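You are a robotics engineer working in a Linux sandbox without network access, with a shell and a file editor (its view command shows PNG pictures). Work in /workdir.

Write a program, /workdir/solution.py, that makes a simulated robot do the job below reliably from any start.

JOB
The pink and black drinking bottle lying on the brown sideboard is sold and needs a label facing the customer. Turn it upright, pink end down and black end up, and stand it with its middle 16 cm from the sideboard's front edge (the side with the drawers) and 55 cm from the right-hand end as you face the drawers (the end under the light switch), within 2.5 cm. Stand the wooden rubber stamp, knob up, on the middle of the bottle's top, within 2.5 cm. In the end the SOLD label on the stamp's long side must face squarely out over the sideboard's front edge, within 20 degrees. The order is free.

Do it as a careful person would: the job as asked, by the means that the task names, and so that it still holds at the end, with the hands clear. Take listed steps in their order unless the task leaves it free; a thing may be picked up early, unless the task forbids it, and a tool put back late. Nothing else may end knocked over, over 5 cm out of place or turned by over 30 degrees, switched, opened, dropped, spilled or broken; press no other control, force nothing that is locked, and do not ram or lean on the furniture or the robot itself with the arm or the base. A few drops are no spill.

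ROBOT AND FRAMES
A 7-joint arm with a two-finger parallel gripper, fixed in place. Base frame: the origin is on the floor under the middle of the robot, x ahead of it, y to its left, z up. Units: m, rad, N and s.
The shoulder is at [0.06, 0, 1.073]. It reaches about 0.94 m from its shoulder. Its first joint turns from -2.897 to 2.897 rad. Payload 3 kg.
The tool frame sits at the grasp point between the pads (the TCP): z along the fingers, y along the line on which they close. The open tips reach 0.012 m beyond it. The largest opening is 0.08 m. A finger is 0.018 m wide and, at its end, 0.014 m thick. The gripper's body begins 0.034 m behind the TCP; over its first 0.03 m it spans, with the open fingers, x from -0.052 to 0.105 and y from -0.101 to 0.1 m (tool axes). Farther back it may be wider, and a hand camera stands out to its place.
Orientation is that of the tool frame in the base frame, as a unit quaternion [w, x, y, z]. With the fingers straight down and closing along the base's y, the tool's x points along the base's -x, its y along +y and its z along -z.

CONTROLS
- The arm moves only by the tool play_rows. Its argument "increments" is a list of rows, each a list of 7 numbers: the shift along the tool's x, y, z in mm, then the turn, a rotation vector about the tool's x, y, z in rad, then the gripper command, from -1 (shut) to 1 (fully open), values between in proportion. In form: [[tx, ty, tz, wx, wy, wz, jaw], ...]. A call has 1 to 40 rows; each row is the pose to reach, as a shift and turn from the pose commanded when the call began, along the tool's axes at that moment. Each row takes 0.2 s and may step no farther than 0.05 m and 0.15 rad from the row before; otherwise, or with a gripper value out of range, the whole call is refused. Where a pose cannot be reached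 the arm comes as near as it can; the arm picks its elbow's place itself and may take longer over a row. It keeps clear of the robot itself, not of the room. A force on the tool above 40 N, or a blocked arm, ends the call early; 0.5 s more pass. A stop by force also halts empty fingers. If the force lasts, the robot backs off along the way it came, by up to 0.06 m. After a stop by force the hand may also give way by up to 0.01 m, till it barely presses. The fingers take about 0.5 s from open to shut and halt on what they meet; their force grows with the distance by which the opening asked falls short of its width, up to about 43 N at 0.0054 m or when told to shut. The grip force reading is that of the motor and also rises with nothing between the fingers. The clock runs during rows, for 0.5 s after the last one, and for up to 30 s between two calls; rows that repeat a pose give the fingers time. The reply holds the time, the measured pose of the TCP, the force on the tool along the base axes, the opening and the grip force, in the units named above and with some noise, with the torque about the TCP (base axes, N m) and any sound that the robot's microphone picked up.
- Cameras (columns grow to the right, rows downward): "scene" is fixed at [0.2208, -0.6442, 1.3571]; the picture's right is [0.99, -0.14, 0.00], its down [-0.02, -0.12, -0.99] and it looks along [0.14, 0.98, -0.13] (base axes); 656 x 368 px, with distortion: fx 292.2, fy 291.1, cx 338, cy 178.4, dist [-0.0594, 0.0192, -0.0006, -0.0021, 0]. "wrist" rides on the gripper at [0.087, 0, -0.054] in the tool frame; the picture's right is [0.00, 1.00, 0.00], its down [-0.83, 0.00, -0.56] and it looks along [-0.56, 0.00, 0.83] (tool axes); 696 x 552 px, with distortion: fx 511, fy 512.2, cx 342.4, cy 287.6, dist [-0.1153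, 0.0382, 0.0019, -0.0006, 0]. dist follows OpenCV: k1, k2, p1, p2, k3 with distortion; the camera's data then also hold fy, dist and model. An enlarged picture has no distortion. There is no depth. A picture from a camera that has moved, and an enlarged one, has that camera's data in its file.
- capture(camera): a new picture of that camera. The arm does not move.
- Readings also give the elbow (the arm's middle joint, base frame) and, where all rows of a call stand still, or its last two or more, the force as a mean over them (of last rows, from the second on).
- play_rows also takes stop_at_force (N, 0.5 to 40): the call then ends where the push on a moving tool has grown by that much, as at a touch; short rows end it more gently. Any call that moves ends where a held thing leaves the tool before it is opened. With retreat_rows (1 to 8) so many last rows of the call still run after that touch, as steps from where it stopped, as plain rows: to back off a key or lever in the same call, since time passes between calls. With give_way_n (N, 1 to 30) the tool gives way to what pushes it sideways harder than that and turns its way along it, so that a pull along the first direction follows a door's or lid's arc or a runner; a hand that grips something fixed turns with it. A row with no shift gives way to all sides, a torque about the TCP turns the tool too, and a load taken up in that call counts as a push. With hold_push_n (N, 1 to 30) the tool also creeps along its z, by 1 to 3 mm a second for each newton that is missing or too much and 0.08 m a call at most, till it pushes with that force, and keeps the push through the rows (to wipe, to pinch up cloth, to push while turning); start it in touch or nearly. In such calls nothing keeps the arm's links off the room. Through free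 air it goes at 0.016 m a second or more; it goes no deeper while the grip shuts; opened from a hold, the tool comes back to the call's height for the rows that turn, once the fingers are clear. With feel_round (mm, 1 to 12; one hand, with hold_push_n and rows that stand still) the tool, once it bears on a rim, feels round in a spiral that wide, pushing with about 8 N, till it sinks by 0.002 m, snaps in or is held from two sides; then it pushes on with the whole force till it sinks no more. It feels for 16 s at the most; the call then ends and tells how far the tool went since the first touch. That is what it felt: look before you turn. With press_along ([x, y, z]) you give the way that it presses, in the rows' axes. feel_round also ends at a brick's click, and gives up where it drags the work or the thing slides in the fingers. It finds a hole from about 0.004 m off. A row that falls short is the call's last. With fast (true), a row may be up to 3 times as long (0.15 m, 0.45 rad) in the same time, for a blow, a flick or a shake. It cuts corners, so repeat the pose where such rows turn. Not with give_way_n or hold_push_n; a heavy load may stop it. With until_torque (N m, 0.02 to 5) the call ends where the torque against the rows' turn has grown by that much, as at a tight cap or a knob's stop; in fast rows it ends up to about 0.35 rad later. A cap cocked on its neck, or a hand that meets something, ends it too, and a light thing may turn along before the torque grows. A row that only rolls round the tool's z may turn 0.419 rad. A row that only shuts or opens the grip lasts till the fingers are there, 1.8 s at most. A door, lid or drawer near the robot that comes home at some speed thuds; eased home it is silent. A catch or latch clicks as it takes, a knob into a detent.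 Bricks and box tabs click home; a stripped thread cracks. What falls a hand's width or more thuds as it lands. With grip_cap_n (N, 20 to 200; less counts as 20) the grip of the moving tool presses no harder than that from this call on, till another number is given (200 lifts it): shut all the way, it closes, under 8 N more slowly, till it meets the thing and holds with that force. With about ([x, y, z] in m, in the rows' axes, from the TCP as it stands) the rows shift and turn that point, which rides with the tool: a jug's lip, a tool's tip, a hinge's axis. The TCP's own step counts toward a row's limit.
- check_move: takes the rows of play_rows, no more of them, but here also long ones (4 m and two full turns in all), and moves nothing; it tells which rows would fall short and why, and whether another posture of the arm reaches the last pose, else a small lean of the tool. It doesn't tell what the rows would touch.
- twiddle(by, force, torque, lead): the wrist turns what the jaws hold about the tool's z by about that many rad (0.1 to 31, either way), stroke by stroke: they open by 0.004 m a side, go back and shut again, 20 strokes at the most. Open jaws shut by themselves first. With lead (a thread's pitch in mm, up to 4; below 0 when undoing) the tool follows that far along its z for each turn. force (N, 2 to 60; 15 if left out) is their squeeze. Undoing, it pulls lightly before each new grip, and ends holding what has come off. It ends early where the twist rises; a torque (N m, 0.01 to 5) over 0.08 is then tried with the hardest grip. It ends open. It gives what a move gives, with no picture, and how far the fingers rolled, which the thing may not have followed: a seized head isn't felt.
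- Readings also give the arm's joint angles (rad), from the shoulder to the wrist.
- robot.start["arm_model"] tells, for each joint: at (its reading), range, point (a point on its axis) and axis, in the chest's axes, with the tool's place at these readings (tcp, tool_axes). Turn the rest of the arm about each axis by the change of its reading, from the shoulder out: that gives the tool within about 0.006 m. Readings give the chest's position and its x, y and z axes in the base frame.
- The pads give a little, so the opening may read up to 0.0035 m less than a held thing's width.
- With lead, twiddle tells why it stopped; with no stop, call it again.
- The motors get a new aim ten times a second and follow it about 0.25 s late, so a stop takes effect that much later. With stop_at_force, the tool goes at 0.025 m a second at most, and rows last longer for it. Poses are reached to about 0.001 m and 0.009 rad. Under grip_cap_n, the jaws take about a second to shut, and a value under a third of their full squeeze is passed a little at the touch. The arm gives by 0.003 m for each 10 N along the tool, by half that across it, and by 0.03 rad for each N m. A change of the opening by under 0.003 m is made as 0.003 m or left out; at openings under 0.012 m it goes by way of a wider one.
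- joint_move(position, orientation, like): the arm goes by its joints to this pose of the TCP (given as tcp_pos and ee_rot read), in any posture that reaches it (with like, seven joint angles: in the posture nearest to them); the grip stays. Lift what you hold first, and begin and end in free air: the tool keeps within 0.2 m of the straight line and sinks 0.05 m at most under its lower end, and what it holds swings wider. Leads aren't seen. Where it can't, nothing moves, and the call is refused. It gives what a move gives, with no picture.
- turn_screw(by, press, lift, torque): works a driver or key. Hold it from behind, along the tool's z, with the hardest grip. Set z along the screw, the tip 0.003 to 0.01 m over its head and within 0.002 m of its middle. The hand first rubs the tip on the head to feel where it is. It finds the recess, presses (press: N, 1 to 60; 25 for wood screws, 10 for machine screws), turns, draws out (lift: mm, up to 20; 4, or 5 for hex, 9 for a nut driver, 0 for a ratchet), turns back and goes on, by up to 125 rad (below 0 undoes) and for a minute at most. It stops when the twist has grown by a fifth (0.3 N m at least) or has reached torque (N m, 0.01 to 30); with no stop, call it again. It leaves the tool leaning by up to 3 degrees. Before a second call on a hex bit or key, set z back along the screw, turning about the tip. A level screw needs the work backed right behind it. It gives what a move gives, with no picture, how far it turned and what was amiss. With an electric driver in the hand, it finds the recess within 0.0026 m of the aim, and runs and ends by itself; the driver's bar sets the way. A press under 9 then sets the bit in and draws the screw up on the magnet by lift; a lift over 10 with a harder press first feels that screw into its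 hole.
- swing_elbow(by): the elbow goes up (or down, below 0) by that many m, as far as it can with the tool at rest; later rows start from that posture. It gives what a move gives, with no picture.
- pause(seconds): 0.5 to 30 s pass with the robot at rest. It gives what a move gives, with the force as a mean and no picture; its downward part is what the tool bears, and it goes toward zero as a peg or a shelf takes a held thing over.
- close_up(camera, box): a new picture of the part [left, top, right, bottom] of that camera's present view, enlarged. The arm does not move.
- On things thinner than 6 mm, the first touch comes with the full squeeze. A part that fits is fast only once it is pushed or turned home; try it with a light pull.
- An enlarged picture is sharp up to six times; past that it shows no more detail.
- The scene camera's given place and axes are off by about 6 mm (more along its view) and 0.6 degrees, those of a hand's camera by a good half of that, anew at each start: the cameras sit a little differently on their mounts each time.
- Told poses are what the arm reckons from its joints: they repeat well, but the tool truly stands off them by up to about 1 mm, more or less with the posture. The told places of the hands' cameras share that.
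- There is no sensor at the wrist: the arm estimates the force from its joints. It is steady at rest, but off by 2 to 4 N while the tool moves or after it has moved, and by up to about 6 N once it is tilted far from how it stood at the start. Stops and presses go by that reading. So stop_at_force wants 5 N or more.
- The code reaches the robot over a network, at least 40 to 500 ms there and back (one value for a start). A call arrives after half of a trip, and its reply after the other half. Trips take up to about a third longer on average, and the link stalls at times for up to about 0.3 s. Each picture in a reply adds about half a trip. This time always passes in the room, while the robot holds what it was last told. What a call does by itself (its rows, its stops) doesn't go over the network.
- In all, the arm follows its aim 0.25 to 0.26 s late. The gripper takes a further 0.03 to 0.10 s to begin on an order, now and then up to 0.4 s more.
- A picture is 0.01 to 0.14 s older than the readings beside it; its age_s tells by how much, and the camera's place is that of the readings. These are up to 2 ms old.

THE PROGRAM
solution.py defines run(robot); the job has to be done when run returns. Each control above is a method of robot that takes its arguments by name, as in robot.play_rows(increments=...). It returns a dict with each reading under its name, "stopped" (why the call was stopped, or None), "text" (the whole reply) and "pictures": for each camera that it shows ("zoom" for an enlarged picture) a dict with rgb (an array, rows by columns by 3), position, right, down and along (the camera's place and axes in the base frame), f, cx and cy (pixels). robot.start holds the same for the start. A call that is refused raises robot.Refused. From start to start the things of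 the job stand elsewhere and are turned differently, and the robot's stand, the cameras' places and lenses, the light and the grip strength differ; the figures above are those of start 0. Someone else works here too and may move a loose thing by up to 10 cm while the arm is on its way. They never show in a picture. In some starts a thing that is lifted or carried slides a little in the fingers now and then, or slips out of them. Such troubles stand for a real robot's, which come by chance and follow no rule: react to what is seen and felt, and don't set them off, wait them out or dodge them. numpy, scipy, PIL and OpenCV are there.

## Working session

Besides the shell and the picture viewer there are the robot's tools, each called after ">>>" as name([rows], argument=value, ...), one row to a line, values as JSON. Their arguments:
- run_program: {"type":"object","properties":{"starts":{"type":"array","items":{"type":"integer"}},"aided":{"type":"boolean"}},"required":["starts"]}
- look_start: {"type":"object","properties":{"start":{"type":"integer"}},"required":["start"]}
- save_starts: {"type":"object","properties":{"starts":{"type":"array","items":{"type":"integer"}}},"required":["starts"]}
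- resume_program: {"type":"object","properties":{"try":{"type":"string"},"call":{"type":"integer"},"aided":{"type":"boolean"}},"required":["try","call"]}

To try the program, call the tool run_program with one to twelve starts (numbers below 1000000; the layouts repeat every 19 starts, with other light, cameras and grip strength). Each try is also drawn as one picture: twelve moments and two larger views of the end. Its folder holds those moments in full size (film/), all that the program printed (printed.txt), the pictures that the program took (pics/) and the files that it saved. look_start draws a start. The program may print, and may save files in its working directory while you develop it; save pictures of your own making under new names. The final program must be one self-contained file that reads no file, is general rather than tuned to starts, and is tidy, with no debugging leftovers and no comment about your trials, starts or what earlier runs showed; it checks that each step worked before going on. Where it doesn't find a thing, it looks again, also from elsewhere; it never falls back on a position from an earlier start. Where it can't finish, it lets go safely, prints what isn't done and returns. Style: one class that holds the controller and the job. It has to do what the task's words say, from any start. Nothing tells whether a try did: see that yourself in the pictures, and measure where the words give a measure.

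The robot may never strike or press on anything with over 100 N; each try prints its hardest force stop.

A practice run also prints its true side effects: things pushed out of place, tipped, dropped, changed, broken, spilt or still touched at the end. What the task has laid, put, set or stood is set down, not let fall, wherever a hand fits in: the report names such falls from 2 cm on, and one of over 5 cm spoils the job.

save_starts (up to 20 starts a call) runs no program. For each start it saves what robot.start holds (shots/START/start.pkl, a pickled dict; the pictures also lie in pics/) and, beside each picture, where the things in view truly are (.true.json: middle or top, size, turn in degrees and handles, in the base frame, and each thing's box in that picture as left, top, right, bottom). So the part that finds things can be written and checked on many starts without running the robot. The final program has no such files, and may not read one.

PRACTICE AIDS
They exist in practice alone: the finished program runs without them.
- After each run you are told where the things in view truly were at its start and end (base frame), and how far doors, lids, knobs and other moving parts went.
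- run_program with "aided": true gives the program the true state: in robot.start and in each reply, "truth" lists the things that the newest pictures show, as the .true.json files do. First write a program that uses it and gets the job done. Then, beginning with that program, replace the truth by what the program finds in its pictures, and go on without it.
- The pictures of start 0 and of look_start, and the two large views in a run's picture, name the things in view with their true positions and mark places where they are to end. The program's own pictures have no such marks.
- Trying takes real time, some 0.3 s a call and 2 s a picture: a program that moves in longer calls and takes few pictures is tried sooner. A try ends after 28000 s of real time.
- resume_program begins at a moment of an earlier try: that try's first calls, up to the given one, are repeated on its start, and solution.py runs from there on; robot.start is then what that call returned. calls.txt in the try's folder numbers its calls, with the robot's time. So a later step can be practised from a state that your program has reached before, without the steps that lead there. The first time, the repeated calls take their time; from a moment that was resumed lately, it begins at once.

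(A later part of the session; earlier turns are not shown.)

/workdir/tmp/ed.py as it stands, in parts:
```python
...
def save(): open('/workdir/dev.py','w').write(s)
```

```bash
cd /workdir && sed -n 900,1240p dev.py
```

```text
        Gives its offset along y and the length over which it shows.
        """
        cell = 0.002
        size = (int((span[1] - span[0]) / cell), int(2 * search / cell) + 5)
        plane = line @ frame((span[0], -search - 2 * cell, 0))
        total, views = 0.0, 0.0
        for picture in pictures:
            light, seen = self.flatten(picture, picture.light, plane, cell, size)
            seen = seen[:-4] & seen[4:]
            total += np.clip((light[:-4] - light[4:]) / 0.6, 0, 1) * (light[:-4] > 0.35) * seen
            views += seen
        profile = ndimage.gaussian_filter1d(np.sum(total / np.maximum(views, 1), axis=1) * cell, 1)
        return np.argmax(profile) * cell - search, profile.max()

    def front_edge(self, pictures, guess, search, turns):
        """The front edge that shows best near a guess of it, and over what length it shows."""
        lines = [guess @ frame(turn=turn * DEG * Z) for turn in turns]
        fits = [self.step_profile(pictures, line, (-0.9, 0.4), search) for line in lines]
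        best = int(np.argmax([length for _, length in fits]))
        return lines[best] @ frame(fits[best][0] * Y), fits[best][1]

    def right_end(self, pictures, guess, search):
        """The corner that shows best near a guess of it, and over what length the end shows."""
        line = guess @ frame(turn=90 * DEG * Z)
        offset, length = self.step_profile(pictures, line, (0, 0.35), search)
        return guess @ frame(-offset * X), length

    def wall_distance(self, pictures):
        """How far behind the front edge the yellow wall rises from the top."""
        plane, cell = self.board @ frame((-0.7, 0.25, 0)), 0.004
        flats = [self.flatten(p, p.yellowness, plane, cell, (100, 100)) for p in pictures]
        yellow = sum(np.sum((flat > 0.1) & seen, axis=1) for flat, seen in flats)
        share = yellow / np.maximum(sum(seen.sum(axis=1) for _, seen in flats), 1)
        return 0.25 + cell * np.argmax(np.append(share, 1.0) > 0.6)

    def map_clutter(self, pictures):
        """Points on whatever stands on the top.

        Where several pictures put an edge at one place, something reaches up to there. High
        up, where few of them overlap, that counts only if it is joined to something lower.
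        """
        floor = self.board @ frame((-1.37, 0, 0))
        extent, voxel = np.array([1.4, self.depth, 0.45]), np.array([0.006, 0.006, 0.005])
        votes = np.zeros((extent / voxel).astype(int) + 1, np.uint8)
        for points in self.edge_points(pictures, floor, extent):
            hits = np.zeros_like(votes)
            voxels = np.rint(apply(inv(floor), points) / voxel).astype(int)
            hits[tuple(np.clip(voxels, 0, np.array(votes.shape) - 1).T)] = 1
            votes += hits
        groups, _ = ndimage.label(votes >= 2, np.ones((3, 3, 3)))
        layers = np.arange(votes.shape[2])
        weight = np.bincount(groups.ravel(), ((votes >= 3) & (layers * voxel[2] < 0.28)).ravel())
        solid = (groups > 0) & (weight[groups] >= 5)
        tops = (solid * layers).max(axis=2)
        points = [(i, j, k) for i, j in np.argwhere(tops >= 2) for k in range(tops[i, j], 0, -2)]
        return apply(floor, np.reshape(points, (-1, 3)) * voxel)

    def edge_points(self, pictures, floor, extent):
        """For each picture, where in a box over the top the edges that it shows lie.

        The pictures are laid over each other at one height after another, and an edge gets the
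        height at which they agree best.
        """
        def blur(image, radius):
            return cv2.GaussianBlur(image, (0, 0), radius)

        cell, levels = 0.003, np.arange(0, extent[2], 0.005)
        size = (int(extent[0] / cell), int(extent[1] / cell))
        greys = [blur(picture.grey, 1.0) for picture in pictures]
        edges = [np.argwhere(cv2.Canny(np.uint8(255 * grey), 12, 28) * picture.clear)[:, ::-1]
                 for picture, grey in zip(pictures, greys)]
        scores = [np.zeros((len(levels), len(pixels)), np.float32) for pixels in edges]
        for index, level in enumerate(levels):
            plane, details, views = raised(floor, level), [], 0
            for picture, grey in zip(pictures, greys):
                flat, seen = self.flatten(picture, grey, plane, cell, size)
                detail = flat - blur(flat, 1.3)
                details.append(seen * detail / np.sqrt(blur(detail ** 2, 2) + 1.6e-5))
                views = views + seen
            products = sum(details) ** 2 - sum(detail ** 2 for detail in details)
            agreement = blur(products, 2) / np.maximum(views * (views - 1), 12)
            for picture, pixels, score in zip(pictures, edges, scores):
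                to_cells = inv(self.homography(picture, plane, cell))
                x, y, w = to_cells @ np.c_[pixels, np.ones(len(pixels))].T
                score[index] = ndimage.map_coordinates(agreement, (y / w, x / w), order=0)
        for picture, pixels, score in zip(pictures, edges, scores):
            sure = score.max(axis=0) > 0.25
            heights = floor[2, 3] + levels[score.argmax(axis=0)]
            yield self.on_level(picture, pixels[sure], heights[sure])

    def erase(self, thing):
        """Take a thing out of the clutter: it is tracked by itself."""
        local = apply(inv(self.where[thing.name]), self.clutter)
        own = np.zeros(len(local), bool)
        for low, high, radius in thing.boxes:
            own |= norm(local - np.clip(local, low, high), axis=1) < radius + 0.018
        self.clutter = self.clutter[~own]

    # ------------------------------------------------------------------ the things

    def inspect(self, thing):
        """Measure a thing's pose on close views, searching for it if it is not where it was."""
        pictures = []
        for _ in range(MOST_LOOKS):
            pictures = pictures[-2:] + [self.close_view(thing, pictures)]
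            if self.recognise(thing, pictures) > 0.15:
                if self.sharpen(thing, pictures):
                    return
            elif len(pictures) > 1:
                self.search(thing)
                pictures = []
        del self.where[thing.name]
        raise RuntimeError(f"the {thing.name} cannot be made out")

    def search(self, thing):
        """Look over the whole top till a thing shows."""
        last = self.middle(thing) if thing.name in self.where else self.goal()[:3, 3]
        pictures, evidence = [], 0.0
        for tool in self.stations(last):
            if evidence < 0.3 and self.travel(tool):
                pictures.append(self.capture())
                evidence = self.recognise(thing, pictures)
        if evidence < 0.15:
            self.where.pop(thing.name, None)
            raise RuntimeError(f"the {thing.name} is not to be seen on the sideboard")

    def close_view(self, thing, earlier):
        """A picture of a thing from a new side; for the stamp, onto one of its long sides."""
        pose, target = self.where[thing.name], self.middle(thing)
        everything, others = self.obstacles(), self.obstacles(thing) - target
        others = others[norm(others, axis=1) > 0.045]
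        used = [target - self.camera(picture)[:3, 3] for picture in earlier]
        views = []
        for azimuth, pitch, distance in product(np.arange(0, 360, 15) * DEG,
                                                (12 * DEG, 28 * DEG, 44 * DEG), (0.28, 0.36)):
            sight = np.sin(pitch) * heading(azimuth) - np.cos(pitch) * Z
            tool = self.camera_pose(target - distance * sight, azimuth, pitch)
            if (all(angle(sight, other) > 25 * DEG for other in used)
                    and self.gaps(tool, HAND_BOXES, everything).min() > 0.03):
                hidden = np.any(norm(np.cross(others[others @ sight < 0], sight), axis=1) < 0.04)
                local = sight @ pose[:3, :3]
                shows = abs(local[1]) if thing is STAMP else norm(local[:2])
                views.append((3 * distance + 3 * hidden - 2 * min(shows, 0.65), tool))
        strains = self.postures([tool for _, tool in views], self.joints())[1]
        views = [(cost + strain, tool) for (cost, tool), strain in zip(views, strains)]
        for _, tool in cheapest(views, 12):
            if self.travel(tool):
                break
        else:
            self.travel(self.lookout(bearing(target - SHOULDER), 0.2))
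        return self.capture()

    def rests(self, thing, picture, blob):
        """The ways in which a thing can rest where a picture shows a patch of its colour.

        The stamp may also be on the bottle or, if it has fallen, propped up by something low.
        """
        def on_top(turns):
            return [self.settled(thing, frame(turn=turn), self.board[2, 3]) for turn in turns]

        rests, lying = on_top(thing.rests), thing.rests[1:]
        if thing is STAMP and BOTTLE.name in self.where and self.upright(BOTTLE):
            rests += [raised(rest, BOTTLE.height) for rest in rests]
        spot = self.on_level(picture, [blob], self.board[2, 3] + 0.025)
        by_clutter = np.any(norm((self.clutter - spot)[:, :2], axis=1) < 0.06)
        if thing is STAMP and self.failed_picks and by_clutter:
            rests += [raised(rest, 0.014) for rest in on_top(lying)]
            rests += on_top(share * turn for turn in lying for share in (0.85, 1.15))
        return rests

    def candidates(self, thing, picture):
        """Poses in which a thing could be what a picture shows of its colour."""
        poses = []
        for blob, rest in [(blob, rest) for blob in self.blobs(picture, thing.colour)
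                           for rest in self.rests(thing, picture, blob)]:
            guesses = []
            for yaw in np.arange(0, 360, 20) * DEG:
                pose = frame(turn=yaw * Z) @ rest
                centre = apply(pose, thing.colour_height * Z)
                pose = frame(self.on_level(picture, [blob], centre[2])[0] - centre) @ pose
                if self.possible(thing, pose):
                    guesses.append((-self.compare(thing, pose, picture)[0], pose))
            poses += [self.fit(thing, pose, [picture], (0.05, 0.05, 0, 0, 0, 1.0))
                      for cost, pose in cheapest(guesses, 2) if cost < 0]
        return [pose for pose in poses if self.possible(thing, pose)]

    def possible(self, thing, pose):
        """Whether the top, or the bottle, would bear a thing in this pose."""
        x, y, z = apply(inv(self.board) @ pose, thing.height / 2 * Z)
        if z > BOTTLE.height:
            return norm((apply(pose, thing.height / 2 * Z) - self.bottle_top())[:2]) < 0.12
        return -1.35 < x < 0.01 and -0.01 < y < self.depth

    def in_view(self, thing, pose, picture):
        pixels = self.project(picture, apply(pose, np.outer((0, 0.5, 1), thing.height * Z)))
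        return ndimage.map_coordinates(picture.clear, pixels.T[::-1], order=0).all()

    def recognise(self, thing, pictures):
        """Take the pose that the pictures bear out best; gives the weight of that evidence."""
        best = 0.0
        for picture in pictures:
            if thing.name not in picture.candidates:
                picture.candidates[thing.name] = self.candidates(thing, picture)
            for pose in picture.candidates[thing.name]:
                evidence = sum(max(0.0, self.match(thing, pose, other) - 0.5)
                               for other in pictures if self.in_view(thing, pose, other))
                if evidence > max(best, 0.15):
                    best, self.where[thing.name] = evidence, pose
        return best

    def sharpen(self, thing, pictures):
        """Refine a thing's pose on the pictures that show it. False unless two bear it out."""
        def score(pose):
            return sum(self.compare(thing, pose, picture)[0] for picture in pictures)

        pose = self.where[thing.name]
        pictures = [picture for picture in pictures if self.in_view(thing, pose, picture)
                    and self.match(thing, pose, picture) > 0.35]
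        if not any(norm((a.told - b.told)[:3, 3]) > 0.05 for a, b in combinations(pictures, 2)):
            return False
        starts = [pose] if thing.label is None else [pose, pose @ frame(turn=np.pi * Z)]
        poses = sorted((self.fit(thing, start, pictures, (0.02, 0.02, 0, 0, 0, 0.5))
                        for start in starts), key=score, reverse=True)
        if len(poses) > 1 and score(poses[1]) > 0.98 * score(poses[0]):
            return False
        leaning = self.fit(thing, poses[0], pictures, (0.02, 0.02, 0.02, 0.3, 0.3, 0.5))
        sunk = (self.settled(thing, leaning, self.board[2, 3]) - leaning)[2, 3]
        leaning = raised(leaning, max(sunk, 0.0))
        pose = leaning if score(leaning) > 1.08 * score(poses[0]) else poses[0]
        if sum(self.match(thing, pose, picture) > 0.7 for picture in pictures) < 2:
            return False
        self.where[thing.name] = pose
        return True

    def still_there(self, thing, picture=None):
        """False if a new picture shows a thing to be gone.

        Where it has seemed so before and the thing was found there after all, it is trusted.
        """
        if self.shows_in_place(thing, picture or self.capture()):
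            return True
        self.alarms.append(self.middle(thing))
        return any(norm(place - self.alarms[-1]) < 0.008 for place in self.alarms[:-1])

    def shows_in_place(self, thing, picture):
        """Whether a picture agrees with a thing's pose; a slight shift is taken over."""
        before = self.where[thing.name]
        canvas, old = self.draw(thing, before, picture)[0], self.match(thing, before, picture)
        if np.count_nonzero(canvas == thing.colour) < 2000:
            return np.count_nonzero(canvas) < 2000 or old > 0.3
        pose = self.fit(thing, before, [picture], (0.01, 0.01, 0, 0, 0, 0.2))
        new = self.match(thing, pose, picture)
        if norm(apply(pose, thing.height / 2 * Z) - self.middle(thing)) > 0.012:
            return old > max(0.45, 0.85 * new)
        if new > 0.75:
            self.where[thing.name] = pose
        return new > 0.45

    def measure_hold(self, picture):
        """See how the held thing now sits in the fingers."""
        (thing, grasp), tool = self.held, self.tool()
        play = (0.008, 0.001, 0.008, 0.03, 0.12, 0.1)
        pose = self.fit(thing, tool @ inv(grasp), [picture], play, tool)
        if self.match(thing, pose, picture) > 0.6:
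            self.held = (thing, inv(pose) @ tool)

    def fit(self, thing, pose, pictures, spread, axes=None):
        """Shift and turn a pose to cover the thing's colours best.

        spread tells how far it is expected to be off, along and about the given axes (by
        default the base's, at the thing's middle); a zero holds that freedom fixed.
        """
        if axes is None:
            axes = frame(apply(pose, thing.height / 2 * Z))
        spread = np.array(spread)
        free, local = spread > 0, inv(axes) @ pose
        unit = np.repeat([1.0, 2 / thing.height], 3)[free]
        area = max(sum(self.compare(thing, pose, picture)[1] for picture in pictures), 100)

        def moved(values):
            change = np.zeros(6)
            change[free] = values * unit
            return axes @ frame(change[:3], change[3:]) @ local

        def cost(values):
            score = sum(self.compare(thing, moved(values), picture)[0] for picture in pictures)
            return 0.002 * np.sum((values * unit / spread[free]) ** 2) - score / area

        values = np.zeros(len(unit))
        for step in (0.005, 0.002):
            simplex = values + step * np.vstack([np.zeros(len(unit)), np.eye(len(unit))])
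            values = minimize(cost, values, method="Nelder-Mead",
                              options={"initial_simplex": simplex, "xatol": 2e-4, "fatol": 1e-3}).x
        return moved(values)

    def draw(self, thing, pose, picture, margin=0):
        """The thing's colours as a picture would show them, and the window that they lie in."""
        eye = apply(inv(pose), self.camera(picture)[:3, 3])
        far_to_near = sorted(thing.parts, key=lambda part: -abs(part[1][:, 2].mean() - eye[2]))
        label_shows = thing.label is not None and eye[1] > thing.label[0, 1]
        shapes = []
        for part in far_to_near:
            shapes.append(part)
            if label_shows and part is thing.parts[0]:
                shapes.append((PAPER, thing.label))
        pixels = self.project(picture, apply(pose, np.vstack([points for _, points in shapes])))
        size = picture.clear.shape[::-1]
        pixels = np.clip(pixels, -5000, 5000)
        low = np.clip(pixels.min(axis=0) - margin, 0, np.subtract(size, 1)).astype(int)
        high = np.clip(pixels.max(axis=0) + margin + 2, low + 1, size).astype(int)
        canvas = np.zeros((high - low)[::-1], np.uint8)
        pixels, first = np.int32((pixels - low) * 16), 0
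        for colour, points in shapes:
            hull = cv2.convexHull(pixels[first:first + len(points)])
            cv2.fillConvexPoly(canvas, hull, colour, shift=4)
            first += len(points)
        return canvas, np.s_[low[1]:high[1], low[0]:high[0]]

    def compare(self, thing, pose, picture):
        """The sum of the votes for a thing's colours where it would show, and that area."""
        canvas, window = self.draw(thing, pose, picture)
        score = sum(float(picture.votes[colour][window][canvas == colour].sum())
                    for colour in {colour for colour, _ in thing.parts})
        return score, np.count_nonzero(canvas)

    def match(self, thing, pose, picture):
        """From 0 to 1: how well the colours show where they should, the main one only there."""
        canvas, window = self.draw(thing, pose, picture, margin=12)
        both, either = 0, 0
        for colour in {colour for colour, _ in thing.parts}:
            votes = picture.votes[colour][window]
            model = (canvas == colour) & (votes != 0)
            both += np.count_nonzero(model & (votes > 0))
            either += np.count_nonzero(model | ((votes > 0) & (colour == thing.colour)))
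        return both / max(either, 400)


def run(robot):
    BottleJob(robot).run()
```

```bash
cd /workdir && ls runs/027_start46 && cat runs/027_start46/printed.txt | cut -c1-250 | head -80; diff tmp/dev_v6.py dev.py
```

```text
calls.txt
film
film.png
log.txt
pics
printed.txt
rec.pkl
solution.py
state.pkl
155a156
>         self.blocked_picks = []           # tool poses on the way to which the hand met something
301c302,304
<         if norm(self.tool()[:3, 3] - tool[:3, 3]) < 0.005 and self.still_there(thing):
---
>         if norm(self.tool()[:3, 3] - tool[:3, 3]) > 0.005:
>             self.blocked_picks.append(tool)
>         elif self.still_there(thing):
407c410,412
<             top_room = (tips[:, 2].min() - self.board[2, 3] - 0.003) / -tool[2, 2]
---
>             # Flat faces are pinched high up, or a low rim beside them would be caught as well.
>             floor = self.board[2, 3] + 0.003 + 0.007 * abs(np.sin(roll))
>             top_room = (tips[:, 2].min() - max(floor, surface[:, 2].min())) / -tool[2, 2]
411,412c416,425
<                 failures = sum(norm(turn_of(inv(pick) @ tool)) < 0.4 for pick in self.failed_picks)
<                 yield inv(pose) @ tool, cost + 4 * abs(tool[2, 1]) + 0.7 * failures
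---
>                 yield inv(pose) @ tool, cost + 4 * abs(tool[2, 1]) + self.misgiving(tool)
> 
>     def misgiving(self, tool):
>         """A cost for gripping in a way that has gone wrong; infinite where the hand was blocked."""
>         def alike(pick):
>             return norm(turn_of(inv(pick) @ tool)) < 0.4
> 
>         if any(alike(pick) and norm((pick - tool)[:3, 3]) < 0.015 for pick in self.blocked_picks):
>             return np.inf
>         return 0.7 * sum(map(alike, self.failed_picks))
1040,1042c1053,1061
<     def candidates(self, thing, picture):
<         """Poses on the top in which a thing could be what a picture shows of its colour."""
<         rests = [self.settled(thing, frame(turn=turn), self.board[2, 3]) for turn in thing.rests]
---
>     def rests(self, thing, picture, blob):
>         """The ways in which a thing can rest where a picture shows a patch of its colour.
> 
>         The stamp may also be on the bottle or, if it has fallen, propped up by something low.
>         """
>         def on_top(turns):
>             return [self.settled(thing, frame(turn=turn), self.board[2, 3]) for turn in turns]
> 
>         rests, lying = on_top(thing.rests), thing.rests[1:]
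1044a1064,1072
>         spot = self.on_level(picture, [blob], self.board[2, 3] + 0.025)
>         by_clutter = np.any(norm((self.clutter - spot)[:, :2], axis=1) < 0.06)
>         if thing is STAMP and self.failed_picks and by_clutter:
>             rests += [raised(rest, 0.014) for rest in on_top(lying)]
>             rests += on_top(share * turn for turn in lying for share in (0.85, 1.15))
>         return rests
> 
>     def candidates(self, thing, picture):
>         """Poses in which a thing could be what a picture shows of its colour."""
1046c1074,1075
<         for blob, rest in product(self.blobs(picture, thing.colour), rests):
---
>         for blob, rest in [(blob, rest) for blob in self.blobs(picture, thing.colour)
>                            for rest in self.rests(thing, picture, blob)]:
```

```bash
cd /workdir && cut -c1-260 runs/027_start46/log.txt | head -120; echo ....; grep -n -i "force" runs/027_start46/calls.txt | head -20; cat tmp/mk.sh
```

```text
> survey  call 0 pic 0 t 0
 < recognise 0.86 bottle [0.347 0.746 0.83 ] tilt 90 yaw 134 err [-3.  0. -6.] truth tilt 90 yaw 135.0 m0.64 pic 12 cpu 0.6
 < recognise 1.72 stamp [0.611 0.325 0.833] tilt 0 yaw -116 err [-2. -0. -6.] truth tilt 0 yaw -115.0 m0.48 pic 12 cpu 2.8
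< survey None board [0.766 0.091 0.794] -44.9 depth 0.438 clutter 13500  pic 12 cpu 15.2
> transfer bottle call 36 pic 12 t 40.2
 < plan  grasp@[0.    0.004 0.127] pick [  35.    0. -136.] place [55.  0. 90.] n 1 3  pic 12 cpu 4.0
 > pick bottle call 36 pic 12 t 40.2
  < still_there True bottle [0.348 0.749 0.83 ] tilt 90 yaw 135 err [-2.  3. -6.] truth tilt 90 yaw 135.0 m0.85 pic 13 cpu 0.1
  < still_there True bottle [0.352 0.751 0.83 ] tilt 90 yaw 135 err [ 1.  3. -6.] truth tilt 90 yaw 135.0 m0.95 pic 14 cpu 0.1
 < pick True w 0.0714 q [ 1.23  0.8  -0.04  1.63 -0.98  0.27 -1.8 ]  pic 14 cpu 0.3
 > carry bottle call 45 pic 14 t 68.5
   < measure_hold None shift [-3.9  0.5 -5. ] turn [-0.7  4.7 -0.2] w 0.071 m0.96 pic 15 cpu 0.1
   stop stopped in row 12: the force on the tool changed by as much as was asked; the commanded pose now lies on the row's line, as far along as the tool got  [0.4891 0.5876 0.9292] [0.3, -1.2, -1.6]
   < move False   pic 15 cpu 0.0
   < release None   pic 15 cpu 0.0
  < set_down True w 0.08 q [ 0.81  0.37  0.04  1.96  1.42  0.54 -1.94]  pic 15 cpu 0.2
 < carry True w 0.08 q [ 0.81  0.37  0.04  1.96  1.42  0.54 -1.94]  pic 15 cpu 0.4
< transfer True   pic 15 cpu 4.6
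> inspect bottle call 58 pic 15 t 87.6
 < recognise 0.37 bottle [0.487 0.594 0.869] tilt 0 yaw -152 err [-2.  4. -6.] truth tilt 0 yaw 82.0 m0.61 pic 16 cpu 0.2
 < sharpen False bottle [0.487 0.594 0.869] tilt 0 yaw -152 err [-2.  4. -6.] truth tilt 0 yaw 82.0 m0.87 pic 16 cpu 0.0
 < recognise 0.52 bottle [0.487 0.594 0.869] tilt 0 yaw -152 err [-2.  4. -6.] truth tilt 0 yaw 82.0 m0.58 pic 17 cpu 0.2
 < sharpen False bottle [0.487 0.594 0.869] tilt 0 yaw -152 err [-2.  4. -6.] truth tilt 0 yaw 82.0 m0.68 pic 17 cpu 0.2
 < recognise 0.67 bottle [0.491 0.592 0.869] tilt 0 yaw -175 err [ 2.  2. -6.] truth tilt 0 yaw 82.0 m0.61 pic 18 cpu 0.2
 < sharpen False bottle [0.491 0.592 0.869] tilt 0 yaw -175 err [ 2.  2. -6.] truth tilt 0 yaw 82.0 m0.69 pic 18 cpu 0.4
 < recognise 0.73 bottle [0.491 0.589 0.869] tilt 0 yaw -146 err [ 2. -1. -6.] truth tilt 0 yaw 82.0 m0.66 pic 19 cpu 0.2
 < sharpen False bottle [0.491 0.589 0.869] tilt 0 yaw -146 err [ 2. -1. -6.] truth tilt 0 yaw 82.0 m0.87 pic 19 cpu 0.3
 < recognise 0.86 bottle [0.491 0.589 0.869] tilt 0 yaw -146 err [ 2. -1. -6.] truth tilt 0 yaw 82.0 m0.64 pic 20 cpu 0.2
 < sharpen True bottle [0.49  0.589 0.869] tilt 0 yaw -149 err [ 1. -1. -6.] truth tilt 0 yaw 82.0 m0.82 pic 20 cpu 0.4
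< inspect None   pic 20 cpu 4.8
> inspect stamp call 78 pic 20 t 112.9
 < recognise 0.47 stamp [0.61  0.328 0.833] tilt 0 yaw -113 err [-3.  3. -6.] truth tilt 0 yaw -115.0 m0.69 pic 21 cpu 0.5
 < sharpen False stamp [0.61  0.328 0.833] tilt 0 yaw -113 err [-3.  3. -6.] truth tilt 0 yaw -115.0 m0.97 pic 21 cpu 0.0
 < recognise 0.75 stamp [0.61  0.328 0.833] tilt 0 yaw -113 err [-3.  3. -6.] truth tilt 0 yaw -115.0 m0.63 pic 22 cpu 0.4
 < sharpen True stamp [0.612 0.325 0.838] tilt 1 yaw -115 err [-1.  0. -1.] truth tilt 0 yaw -115.0 m0.94 pic 22 cpu 0.2
< inspect None   pic 22 cpu 2.6
> transfer stamp call 83 pic 22 t 119.8
 < plan  grasp@[0.    0.    0.047] pick [ 1.  0. 87.] place [  0.   0. 156.] n 3 3  pic 22 cpu 3.0
 > pick stamp call 83 pic 22 t 119.8
  < still_there True stamp [0.613 0.324 0.838] tilt 1 yaw -115 err [-0. -1. -1.] truth tilt 0 yaw -115.0 m0.95 pic 23 cpu 0.1
  < still_there True stamp [0.613 0.323 0.838] tilt 1 yaw -114 err [-0. -2. -1.] truth tilt 0 yaw -115.0 m0.90 pic 24 cpu 0.1
 < pick True w 0.0265 q [ 0.51  0.58  0.02  1.85  0.01  0.72 -0.99]  pic 24 cpu 0.2
 > carry stamp call 93 pic 24 t 136.3
   INJECT at [0.603 0.504 1.022]
   THUD
 < carry False w 0.0 q [ 0.92  0.61 -0.13  1.36 -0.33  1.11 -1.77]  pic 24 cpu 0.3
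 > let_go stamp call 104 pic 24 t 148.6
  < release None   pic 24 cpu 0.0
 < let_go None   pic 24 cpu 0.0
< transfer True   pic 24 cpu 3.5
> inspect bottle call 107 pic 24 t 152.9
 < recognise 0.43 bottle [0.485 0.594 0.869] tilt 0 yaw -142 err [-4.  4. -6.] truth tilt 0 yaw 82.0 m0.63 pic 25 cpu 0.2
 < sharpen False bottle [0.485 0.594 0.869] tilt 0 yaw -142 err [-4.  4. -6.] truth tilt 0 yaw 82.0 m0.93 pic 25 cpu 0.0
 < recognise 0.66 bottle [0.489 0.594 0.869] tilt 0 yaw -168 err [-0.  4. -6.] truth tilt 0 yaw 82.0 m0.60 pic 26 cpu 0.2
 < sharpen True bottle [0.486 0.594 0.869] tilt 0 yaw -167 err [-3.  4. -6.] truth tilt 0 yaw 82.0 m0.77 pic 26 cpu 0.2
< inspect None   pic 26 cpu 1.8
> inspect stamp call 112 pic 26 t 158.2
 < recognise 0.31 stamp [0.748 0.525 0.81 ] tilt 90 yaw -98 err [  9.   6. -13.] truth tilt 97 yaw -96.0 m0.58 pic 27 cpu 1.3
 < sharpen False stamp [0.748 0.525 0.81 ] tilt 90 yaw -98 err [  9.   6. -13.] truth tilt 97 yaw -96.0 m0.81 pic 27 cpu 0.0
 < recognise 0.44 stamp [0.737 0.52  0.816] tilt 103 yaw 88 err [-2.  1. -7.] truth tilt 97 yaw -96.0 m0.59 pic 28 cpu 1.0
 < sharpen True stamp [0.737 0.518 0.82 ] tilt 97 yaw 142 err [-2. -1. -3.] truth tilt 97 yaw -96.0 m0.84 pic 28 cpu 0.3
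< inspect None   pic 28 cpu 3.8
> transfer stamp call 117 pic 28 t 165.7
 < plan None   pic 28 cpu 0.3
< transfer False   pic 28 cpu 0.3
> rearrange stamp call 117 pic 28 t 165.7
 > transfer stamp call 117 pic 28 t 165.7
  < plan None   pic 28 cpu 0.2
 < transfer False   pic 28 cpu 0.2
 > transfer stamp call 117 pic 28 t 165.7
  < plan None   pic 28 cpu 0.6
 < transfer False   pic 28 cpu 0.6
 > transfer stamp call 117 pic 28 t 165.7
  < plan  grasp@[-0.022 -0.004  0.008] pick [17.  0. 81.] place [ 17.   0. -12.] n 1 3  pic 28 cpu 0.7
  > pick stamp call 117 pic 28 t 165.7
   < still_there True stamp [0.738 0.518 0.82 ] tilt 97 yaw 143 err [-1. -1. -3.] truth tilt 97 yaw -96.0 m0.79 pic 29 cpu 0.1
   < still_there True stamp [0.738 0.518 0.82 ] tilt 97 yaw 143 err [-1. -1. -3.] truth tilt 97 yaw -96.0 m0.67 pic 30 cpu 0.1
  < pick True w 0.0168 q [ 0.56  1.24  0.1   0.74  0.21  1.09 -0.93]  pic 30 cpu 0.2
  > carry stamp call 126 pic 30 t 179.9
    < measure_hold None shift [ 0.2  0.7 -0.6] turn [-0.7 -1.4 -0.2] w 0.0168 m0.93 pic 31 cpu 0.1
   stop stopped in row 12: the force on the tool changed by as much as was asked; the commanded pose now lies on the row's line, as far along as the tool got  [0.5657 0.4655 0.8199] [1.1, -0.4, -2.0]
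    < move False   pic 31 cpu 0.0
    < release None   pic 31 cpu 0.0
   < set_down True w 0.0495 q [ 1.05  0.52 -0.29  1.97 -0.07  0.4   1.08]  pic 31 cpu 0.2
  < carry True w 0.0495 q [ 1.05  0.52 -0.29  1.97 -0.07  0.4   1.08]  pic 31 cpu 0.4
 < transfer True   pic 31 cpu 1.4
< rearrange True   pic 31 cpu 2.2
> inspect bottle call 139 pic 31 t 198.4
 < recognise 0.21 bottle [0.491 0.59  0.869] tilt 0 yaw 166 err [ 2.  0. -6.] truth tilt 0 yaw 82.0 m0.60 pic 32 cpu 0.3
 < sharpen False bottle [0.491 0.59  0.869] tilt 0 yaw 166 err [ 2.  0. -6.] truth tilt 0 yaw 82.0 m0.71 pic 32 cpu 0.0
 < recognise 0.44 bottle [0.491 0.59  0.869] tilt 0 yaw 166 err [ 2.  0. -6.] truth tilt 0 yaw 82.0 m0.60 pic 33 cpu 0.2
 < sharpen False bottle [0.491 0.59  0.869] tilt 0 yaw 166 err [ 2.  0. -6.] truth tilt 0 yaw 82.0 m0.75 pic 33 cpu 0.2
 < recognise 0.81 bottle [0.489 0.594 0.869] tilt 0 yaw -165 err [ 0.  4. -6.] truth tilt 0 yaw 82.0 m0.63 pic 34 cpu 0.3
 < sharpen True bottle [0.489 0.592 0.869] tilt 0 yaw -165 err [-0.  2. -6.] truth tilt 0 yaw 82.0 m0.87 pic 34 cpu 0.4
< inspect None   pic 34 cpu 2.9
> inspect stamp call 149 pic 34 t 211.2
 < recognise 0.46 stamp [0.581 0.434 0.81 ] tilt 90 yaw 170 err [-2.  1. -6.] truth tilt 89 yaw 170.0 m0.64 pic 35 cpu 0.4
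 < sharpen False stamp [0.581 0.434 0.81 ] tilt 90 yaw 170 err [-2.  1. -6.] truth tilt 89 yaw 170.0 m0.96 pic 35 cpu 0.0
 < recognise 0.75 stamp [0.581 0.434 0.81 ] tilt 90 yaw 170 err [-2.  1. -6.] truth tilt 89 yaw 170.0 m0.54 pic 36 cpu 0.4
 < sharpen True stamp [0.581 0.434 0.81 ] tilt 90 yaw 170 err [-2.  1. -6.] truth tilt 89 yaw 170.0 m0.83 pic 36 cpu 0.3
< inspect None   pic 36 cpu 2.2
> transfer stamp call 154 pic 36 t 219.1
 < plan  grasp@[0.    0.002 0.059] pick [  32.    0. -100.] place [58.  0. 45.] n 1 3  pic 36 cpu 0.6
 > pick stamp call 154 pic 36 t 219.1
  < still_there False stamp [0.581 0.434 0.81 ] tilt 90 yaw 170 err [17. 61. -6.] truth tilt 89 yaw 170.0 m0.79 pic 37 cpu 0.1
 < pick False w 0.0495 q [ 0.65  0.46 -0.02  2.06  1.12  0.42  1.4 ]  pic 37 cpu 0.1
 > let_go  call 159 pic 37 t 225.9
 < let_go None   pic 37 cpu 0.0
< transfer True   pic 37 cpu 0.7
> inspect bottle call 159 pic 37 t 225.9
 < recognise 0.21 bottle [0.492 0.591 0.869] tilt 0 yaw -144 err [ 3.  1. -6.] truth tilt 0 yaw 82.0 m0.60 pic 38 cpu 0.2
 < sharpen False bottle [0.492 0.591 0.869] tilt 0 yaw -144 err [ 3.  1. -6.] truth tilt 0 yaw 82.0 m0.71 pic 38 cpu 0.0
 < recognise 0.45 bottle [0.489 0.593 0.869] tilt 0 yaw -166 err [ 0.  3. -6.] truth tilt 0 yaw 82.0 m0.60 pic 39 cpu 0.2
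 < sharpen False bottle [0.489 0.593 0.869] tilt 0 yaw -166 err [ 0.  3. -6.] truth tilt 0 yaw 82.0 m0.76 pic 39 cpu 0.3
 < recognise 0.82 bottle [0.489 0.593 0.869] tilt 0 yaw -166 err [ 0.  3. -6.] truth tilt 0 yaw 82.0 m0.63 pic 40 cpu 0.2
 < sharpen True bottle [0.489 0.592 0.869] tilt 0 yaw -165 err [ 0.  2. -6.] truth tilt 0 yaw 82.0 m0.87 pic 40 cpu 0.3
< inspect None   pic 40 cpu 2.8
> inspect stamp call 169 pic 40 t 238.4
 < recognise 0.44 stamp [0.563 0.373 0.81 ] tilt 90 yaw 170 err [-1.  0. -6.] truth tilt 89 yaw 170.0 m0.62 pic 41 cpu 1.5
 < sharpen False stamp [0.563 0.373 0.81 ] tilt 90 yaw 170 err [-1.  0. -6.] truth tilt 89 yaw 170.0 m0.94 pic 41 cpu 0.0
....
#!/bin/bash
# usage: mk.sh [drops, e.g. s, b, bs]
cd /workdir; cat dev.py tmp/hook.py | sed "s/^_DROP = ''/_DROP = '$1'/" > solution.py; python3 -m py_compile solution.py && echo built
```

View /workdir/runs/027_start46/film.png

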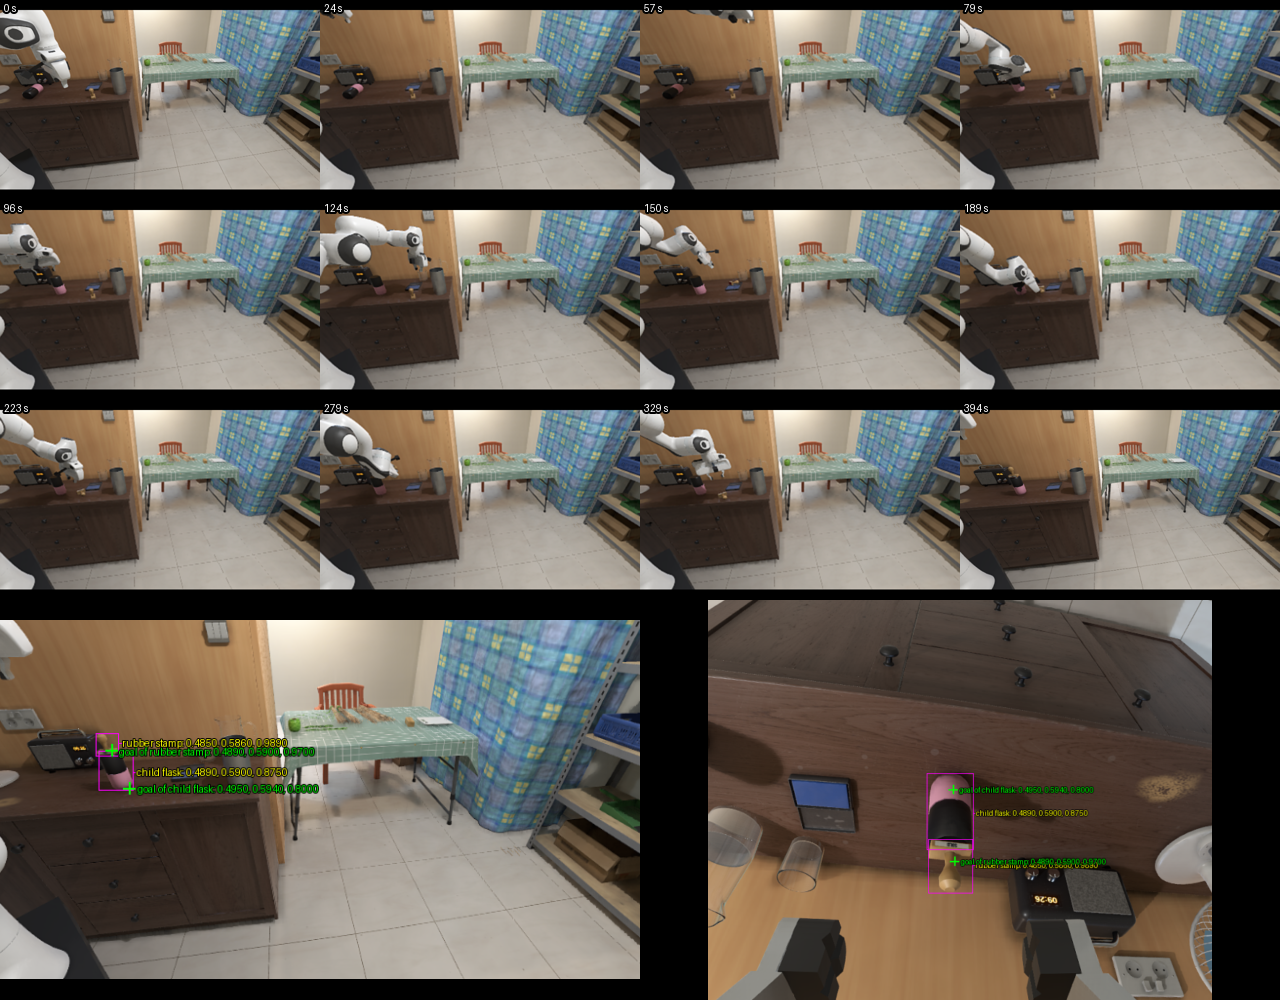

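```bash
cd /workdir && cut -c1-300 runs/027_start46/log.txt | sed -n 120,220p | grep -v "recognise\|sharpen False"; sed -n 170,215p runs/027_start46/calls.txt | cut -c1-200; cat tmp/hook.py | head -120
```

```text
 < sharpen True stamp [0.563 0.373 0.81 ] tilt 90 yaw 169 err [-1.  0. -6.] truth tilt 89 yaw 170.0 m0.88 pic 42 cpu 0.3
< inspect None   pic 42 cpu 4.4
> transfer stamp call 174 pic 42 t 246.7
 < plan  grasp@[0.    0.002 0.058] pick [20.  0. 79.] place [  70.    0. -135.] n 1 3  pic 42 cpu 0.9
 > pick stamp call 174 pic 42 t 246.7
  < still_there True stamp [0.565 0.376 0.81 ] tilt 90 yaw 170 err [ 1.  3. -6.] truth tilt 89 yaw 170.0 m0.90 pic 43 cpu 0.1
  < still_there True stamp [0.563 0.372 0.81 ] tilt 90 yaw 169 err [-1. -1. -6.] truth tilt 89 yaw 170.0 m0.88 pic 44 cpu 0.1
 < pick True w 0.0304 q [ 0.48  0.56  0.15  2.09  0.6   0.3  -1.36]  pic 44 cpu 0.2
 > carry stamp call 182 pic 44 t 258.3
   < measure_hold None shift [-1.   1.3 -0.5] turn [ 0.2 -5.5  4.3] w 0.0304 m1.00 pic 45 cpu 0.1
   < still_there False bottle [0.489 0.592 0.869] tilt 0 yaw -165 err [ 0.  2. -6.] truth tilt 0 yaw 82.0 m0.00 pic 45 cpu 0.0
  < set_down False w 0.0304 q [ 0.53  0.42  0.43  1.83 -2.59  0.36 -0.64]  pic 45 cpu 0.1
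 < carry False w 0.0304 q [ 0.53  0.42  0.43  1.83 -2.59  0.36 -0.64]  pic 45 cpu 0.6
 > let_go stamp call 192 pic 45 t 272.7
   stop stopped in row 8: the force on the tool changed by as much as was asked; the commanded pose now lies on the row's line, as far along as the tool got  [0.563  0.3572 0.8141] [-0.3, -0.1, 0.8]
  < move False   pic 45 cpu 0.0
  < release None   pic 45 cpu 0.0
 < let_go None   pic 45 cpu 0.0
< transfer True   pic 45 cpu 1.7
> inspect bottle call 205 pic 45 t 292.6
 < sharpen True bottle [0.488 0.589 0.876] tilt 0 yaw -163 err [-1. -1.  1.] truth tilt 0 yaw 82.0 m0.87 pic 50 cpu 0.3
< inspect None   pic 50 cpu 5.4
> inspect stamp call 223 pic 50 t 317.6
 < sharpen True stamp [0.564 0.373 0.81 ] tilt 90 yaw 171 err [-2.  0. -6.] truth tilt 89 yaw 171.0 m0.88 pic 52 cpu 0.3
< inspect None   pic 52 cpu 4.8
> transfer stamp call 228 pic 52 t 325.4
 < plan  grasp@[-0.     0.002  0.058] pick [20.  0. 81.] place [  70.    0. -135.] n 1 3  pic 52 cpu 0.9
 > pick stamp call 228 pic 52 t 325.4
  < still_there True stamp [0.567 0.376 0.81 ] tilt 90 yaw 171 err [ 1.  3. -6.] truth tilt 89 yaw 171.0 m0.90 pic 53 cpu 0.1
  < still_there True stamp [0.566 0.373 0.81 ] tilt 90 yaw 169 err [-0. -0. -6.] truth tilt 89 yaw 171.0 m0.88 pic 54 cpu 0.1
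   stop stopped in row 1: the force on the tool passed its limit at 40 N (the readings are from after the stop); the commanded pose is now the measured one  [0.5652 0.3574 0.8141] [1.2, -1.3, -1.9]
 < pick True w 0.0304 q [ 0.47  0.56  0.15  2.07  0.58  0.33 -1.37]  pic 54 cpu 0.2
 > carry stamp call 236 pic 54 t 337.1
   < measure_hold None shift [ 0.8  1.3 -0.7] turn [ 0.2 -3.   3.1] w 0.0304 m1.00 pic 55 cpu 0.1
   < still_there True bottle [0.488 0.589 0.876] tilt 0 yaw -163 err [-1. -1.  1.] truth tilt 0 yaw 82.0 m0.00 pic 55 cpu 0.0
   stop stopped in row 14: the force on the tool changed by as much as was asked; the commanded pose now lies on the row's line, as far along as the tool got  [0.4881 0.5864 1.0053] [0.8, 0.7, -0.1]
   < move False   pic 55 cpu 0.0
   < release None   pic 55 cpu 0.0
  < set_down True w 0.0503 q [ 0.48  0.24  0.48  2.06 -2.6   0.36 -0.51]  pic 55 cpu 0.2
 < carry True w 0.0503 q [ 0.48  0.24  0.48  2.06 -2.6   0.36 -0.51]  pic 55 cpu 0.7
< transfer True   pic 55 cpu 1.8
> inspect bottle call 251 pic 55 t 359.4
 < sharpen True bottle [0.489 0.591 0.869] tilt 0 yaw -163 err [-0.  1. -6.] truth tilt 0 yaw 82.0 m0.71 pic 57 cpu 0.2
< inspect None   pic 57 cpu 1.6
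> inspect stamp call 265 pic 57 t 377.4
 < sharpen True stamp [0.486 0.586 0.983] tilt 0 yaw -45 err [ 1. -0. -6.] truth tilt 0 yaw -46.0 m0.93 pic 59 cpu 0.2
< inspect None   pic 59 cpu 2.9
END t 394.2 calls 276 pics 59 cpu 70.692740986
170 241.5 s joint_move
171 241.5 s capture
172 245.5 s joint_move
173 246.7 s joint_move
174 246.7 s capture
175 250.3 s play_rows
176 251.5 s joint_move
177 252.7 s joint_move
178 252.8 s capture
179 253.6 s play_rows
180 257.2 s play_rows
181 257.2 s capture
182 258.3 s play_rows
183 259.7 s play_rows
184 262.4 s joint_move
185 263.8 s joint_move
186 265.3 s joint_move
187 266.7 s joint_move
188 268.3 s joint_move
189 269.8 s joint_move
190 271.2 s joint_move
191 272.7 s joint_move
192 272.8 s capture
193 273.6 s play_rows
194 275.9 s joint_move
195 277.3 s joint_move
196 278.8 s joint_move
197 280.2 s joint_move
198 281.7 s joint_move
199 283.3 s joint_move
200 284.7 s joint_move
201 286.2 s joint_move
202 288.4 s play_rows
203 289.4 s play_rows
204 291.6 s play_rows
205 292.6 s play_rows
206 295.5 s joint_move
207 295.5 s capture
208 297.7 s joint_move
209 299.1 s joint_move
210 299.2 s capture
211 301.7 s joint_move
212 303.1 s joint_move
213 303.2 s capture
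214 305.5 s joint_move
215 306.7 s joint_move


# ---- development logging
_DROP = ''
MOST_MOVES = 13
import pickle as _pk, time as _tm, traceback as _tb
class _Rec:
    def __init__(s, r, log):
        s.r, s.start, s.Refused, s.calls, s.log = r, r.start, r.Refused, [], log
        s.truth = {t['name']: t for t in r.start.get('truth', [])}; s.n = 0; s.t = 0; s.npic = 0
    def __getattr__(s, name):
        def f(**kw):
            try:
                o = getattr(s.r, name)(**kw)
            except s.Refused as e:
                s.log('   REFUSED', name, e); s.calls.append((name, kw, None)); raise
            s.calls.append((name, kw, o)); s.n += 1; s.t = o.get('time', s.t)
            s.truth.update({t['name']: t for t in o.get('truth', [])})
            if name == 'capture': s.npic += 1
            if name == 'joint_move' and np.abs(np.array(o['joint angles']) - kw['like']).max() > 0.15: s.log('   OFFPOSTURE', np.round(kw['like'], 2), np.round(o['joint angles'], 2))
            if o.get('stopped') or (name == 'play_rows' and 'out of reach' in o['text']):
                s.log('   stop', o.get('stopped'), 'reach' if 'out of reach' in o['text'] else '', np.round(o['tcp_pos'], 4), o['force'])
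            if name == 'check_move' and 'every row' not in o['text']: s.log('   check:', o['text'][:260].replace('\n', ' '))
            if 'thud' in o.get('text', ''): s.log('   THUD')
            return o
        return f
def _pose(j, th, P):
    m = apply(P, th.height / 2 * Z)
    return '%s %s tilt %.0f yaw %.0f' % (th.name, np.round(m, 3), angle(P[:3, 2], Z) / DEG, (bearing(P[:3, 1]) / DEG + 270) % 360 - 180)
def _co(T): return np.round([angle(T[:3, 2], -Z) / DEG, 0, bearing(-T[:3, 0]) / DEG])
def run(robot, aided_print=True):
    out = open('log.txt', 'w'); depth = [0]
    def log(*a): print(*a, file=out, flush=True)
    rec = _Rec(robot, log); job = BottleJob(rec)
    def wrap(name):
        g = getattr(job, name)
        def f(*a, **k):
            t0 = _tm.process_time(); th = a[0] if a and hasattr(a[0], 'parts') else (job.held[0] if job.held else None)
            if name in ('transfer', 'inspect', 'search', 'rearrange', 'let_go', 'survey', 'pick', 'carry'): log(' ' * depth[0] + '>', name, th.name if th else '', 'call', rec.n, 'pic', rec.npic, 't', rec.t)
            g0 = job.held[1] if job.held else None
            depth[0] += 1
            try: r = g(*a, **k)
            finally: depth[0] -= 1
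            x = ''
            if name == 'plan' and r:
                P = job.where[th.name]; x = 'grasp@%s pick %s place %s n %d %d' % (np.round(r.grasp[:3, 3], 3), _co(P @ r.grasp), _co(r.target @ r.grasp), len(r.approach), len(r.carry))
            elif name in ('recognise', 'sharpen', 'still_there') and th.name in job.where:
                x = _pose(job, th, job.where[th.name]); T = rec.truth.get({'bottle': 'child flask', 'stamp': 'rubber stamp'}[th.name])
                if T: x += ' err %s truth tilt %s yaw %s' % (np.round((job.middle(th) - T['centre']) * 1000), T['tilt'], T['yaw'])
            elif name == 'measure_hold':
                d = inv(job.held[1]) @ g0; d = inv(g0) @ job.held[1]; x = 'shift %s turn %s w %s' % (np.round(d[:3, 3] * 1000, 1), np.round(turn_of(d) / DEG, 1), job.reading['grip_width'])
            elif name in ('survey', 'remap'):
                x = 'board %s %.1f depth %.3f clutter %d' % (np.round(job.board[:3, 3], 3), bearing(job.board[:3, 0]) / DEG, job.depth, len(job.clutter))
                _pk.dump((job.mount, job.board, job.depth, job.clutter, job.where), open('state.pkl', 'wb'))
            elif name in ('pick', 'set_down', 'carry'): x = 'w %s q %s' % (job.reading['grip_width'], np.round(job.reading['joint angles'], 2))
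            if not (name in ('move', 'travel', 'follow') and r):
                log(' ' * depth[0] + '<', name, r if isinstance(r, (bool, np.bool_)) or r is None else '%.2f' % r if isinstance(r, float) else '', x, 'm%.2f' % job.last_match if name in ('recognise', 'sharpen', 'still_there', 'measure_hold') else '', 'pic', rec.npic, 'cpu %.1f' % (_tm.process_time() - t0))
            return r
        setattr(job, name, f)
    for name in 'survey remap transfer plan pick carry set_down measure_hold release let_go inspect search rearrange recognise sharpen still_there move travel follow'.split(): wrap(name)
    match = job.match; job.last_match = 0
    def m(*a): job.last_match = match(*a); return job.last_match
    if 'r' in _DROP:
        for nm in ('stand_bottle', 'set_stamp'):
            def once(nm=nm, g=getattr(job, nm)):
                setattr(job, nm, g); log('FORCED NO PLAN', nm); return False
            setattr(job, nm, once)
    elif _DROP: _inject(job, rec, log)
    job.match = m
    try: job.run()
    except Exception: log(_tb.format_exc()); print(_tb.format_exc()[-600:])
    finally:
        log('END t', rec.t, 'calls', rec.n, 'pics', rec.npic, 'cpu', _tm.process_time())
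        if rec.npic < 60: _pk.dump((robot.start, rec.calls), open('rec.pkl', 'wb'))

def _inject(job, rec, log):
    """practice only: open the fingers in mid-carry"""
    rng = np.random.default_rng(int(abs(rec.start['pictures']['wrist']['rgb'].astype(float).sum())) % 2 ** 31)
    todo = list(_DROP); follow = job.follow
    def f(path):
        if job.held and todo and job.held[0].name[0] == todo[0]:
            todo.pop(0); P = job.between(job.joints(), path, 0.05); k = int(rng.uniform(0.15, 0.95) * len(P))
            follow([p for p in P[:k + 1][::-4][::-1]])
            T = job.tool(); T2 = T @ frame(turn=rng.normal(0, 0.15, 3) * (1, 1, 0))
            job.move(T2); log('   INJECT at', np.round(T[:3, 3], 3))
            job.set_opening(0.08); job.set_opening(0.08); job.set_opening(0.0)
            return False
        return follow(path)
    job.follow = f
```

```bash
cd /workdir && ls runs/027_start46/pics | sed -n 80,110p; grep -h "< survey" runs/0*/log.txt | awk '{for(i=1;i<=NF;i++) if($i ~ /\]$/ || $i=="]"){print $0; break}}' | sed -E 's/.*board \[([^]]*)\].*/\1/' | awk '{print $3}' | sort | uniq -c
```

```text
191_wrist.png
195_wrist.json
195_wrist.png
198_wrist.json
198_wrist.png
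200_wrist.json
200_wrist.png
203_wrist.json
203_wrist.png
208_wrist.json
208_wrist.png
211_wrist.json
211_wrist.png
223_wrist.json
223_wrist.png
240_wrist.json
240_wrist.png
243_wrist.json
243_wrist.png
246_wrist.json
246_wrist.png
249_wrist.json
249_wrist.png
257_wrist.json
257_wrist.png
259_wrist.json
259_wrist.png
262_wrist.json
262_wrist.png
267_wrist.json
267_wrist.png
      1 0.794
      7 0.798
     17 0.799
     15 0.8
     25 0.801
     12 0.802
      6 0.803
      1 0.804
      1 0.806
```

```bash
cd /workdir && ls runs/027_start46/pics/*wrist.png | sed -n 44,48p; python3 - <<'E'
from PIL import Image
import glob
f=sorted(glob.glob('runs/027_start46/pics/*wrist.png'))
print(len(f))
ims=[Image.open(f[i]) for i in (44,45,54,55)]
W=Image.new('RGB',(696*2,552*2))
for k,i in enumerate(ims): W.paste(i,((k%2)*696,(k//2)*552))
W.save('tmp/view_46.png')
E
```

```text
runs/027_start46/pics/208_wrist.png
runs/027_start46/pics/211_wrist.png
runs/027_start46/pics/223_wrist.png
runs/027_start46/pics/240_wrist.png
runs/027_start46/pics/243_wrist.png
60
```

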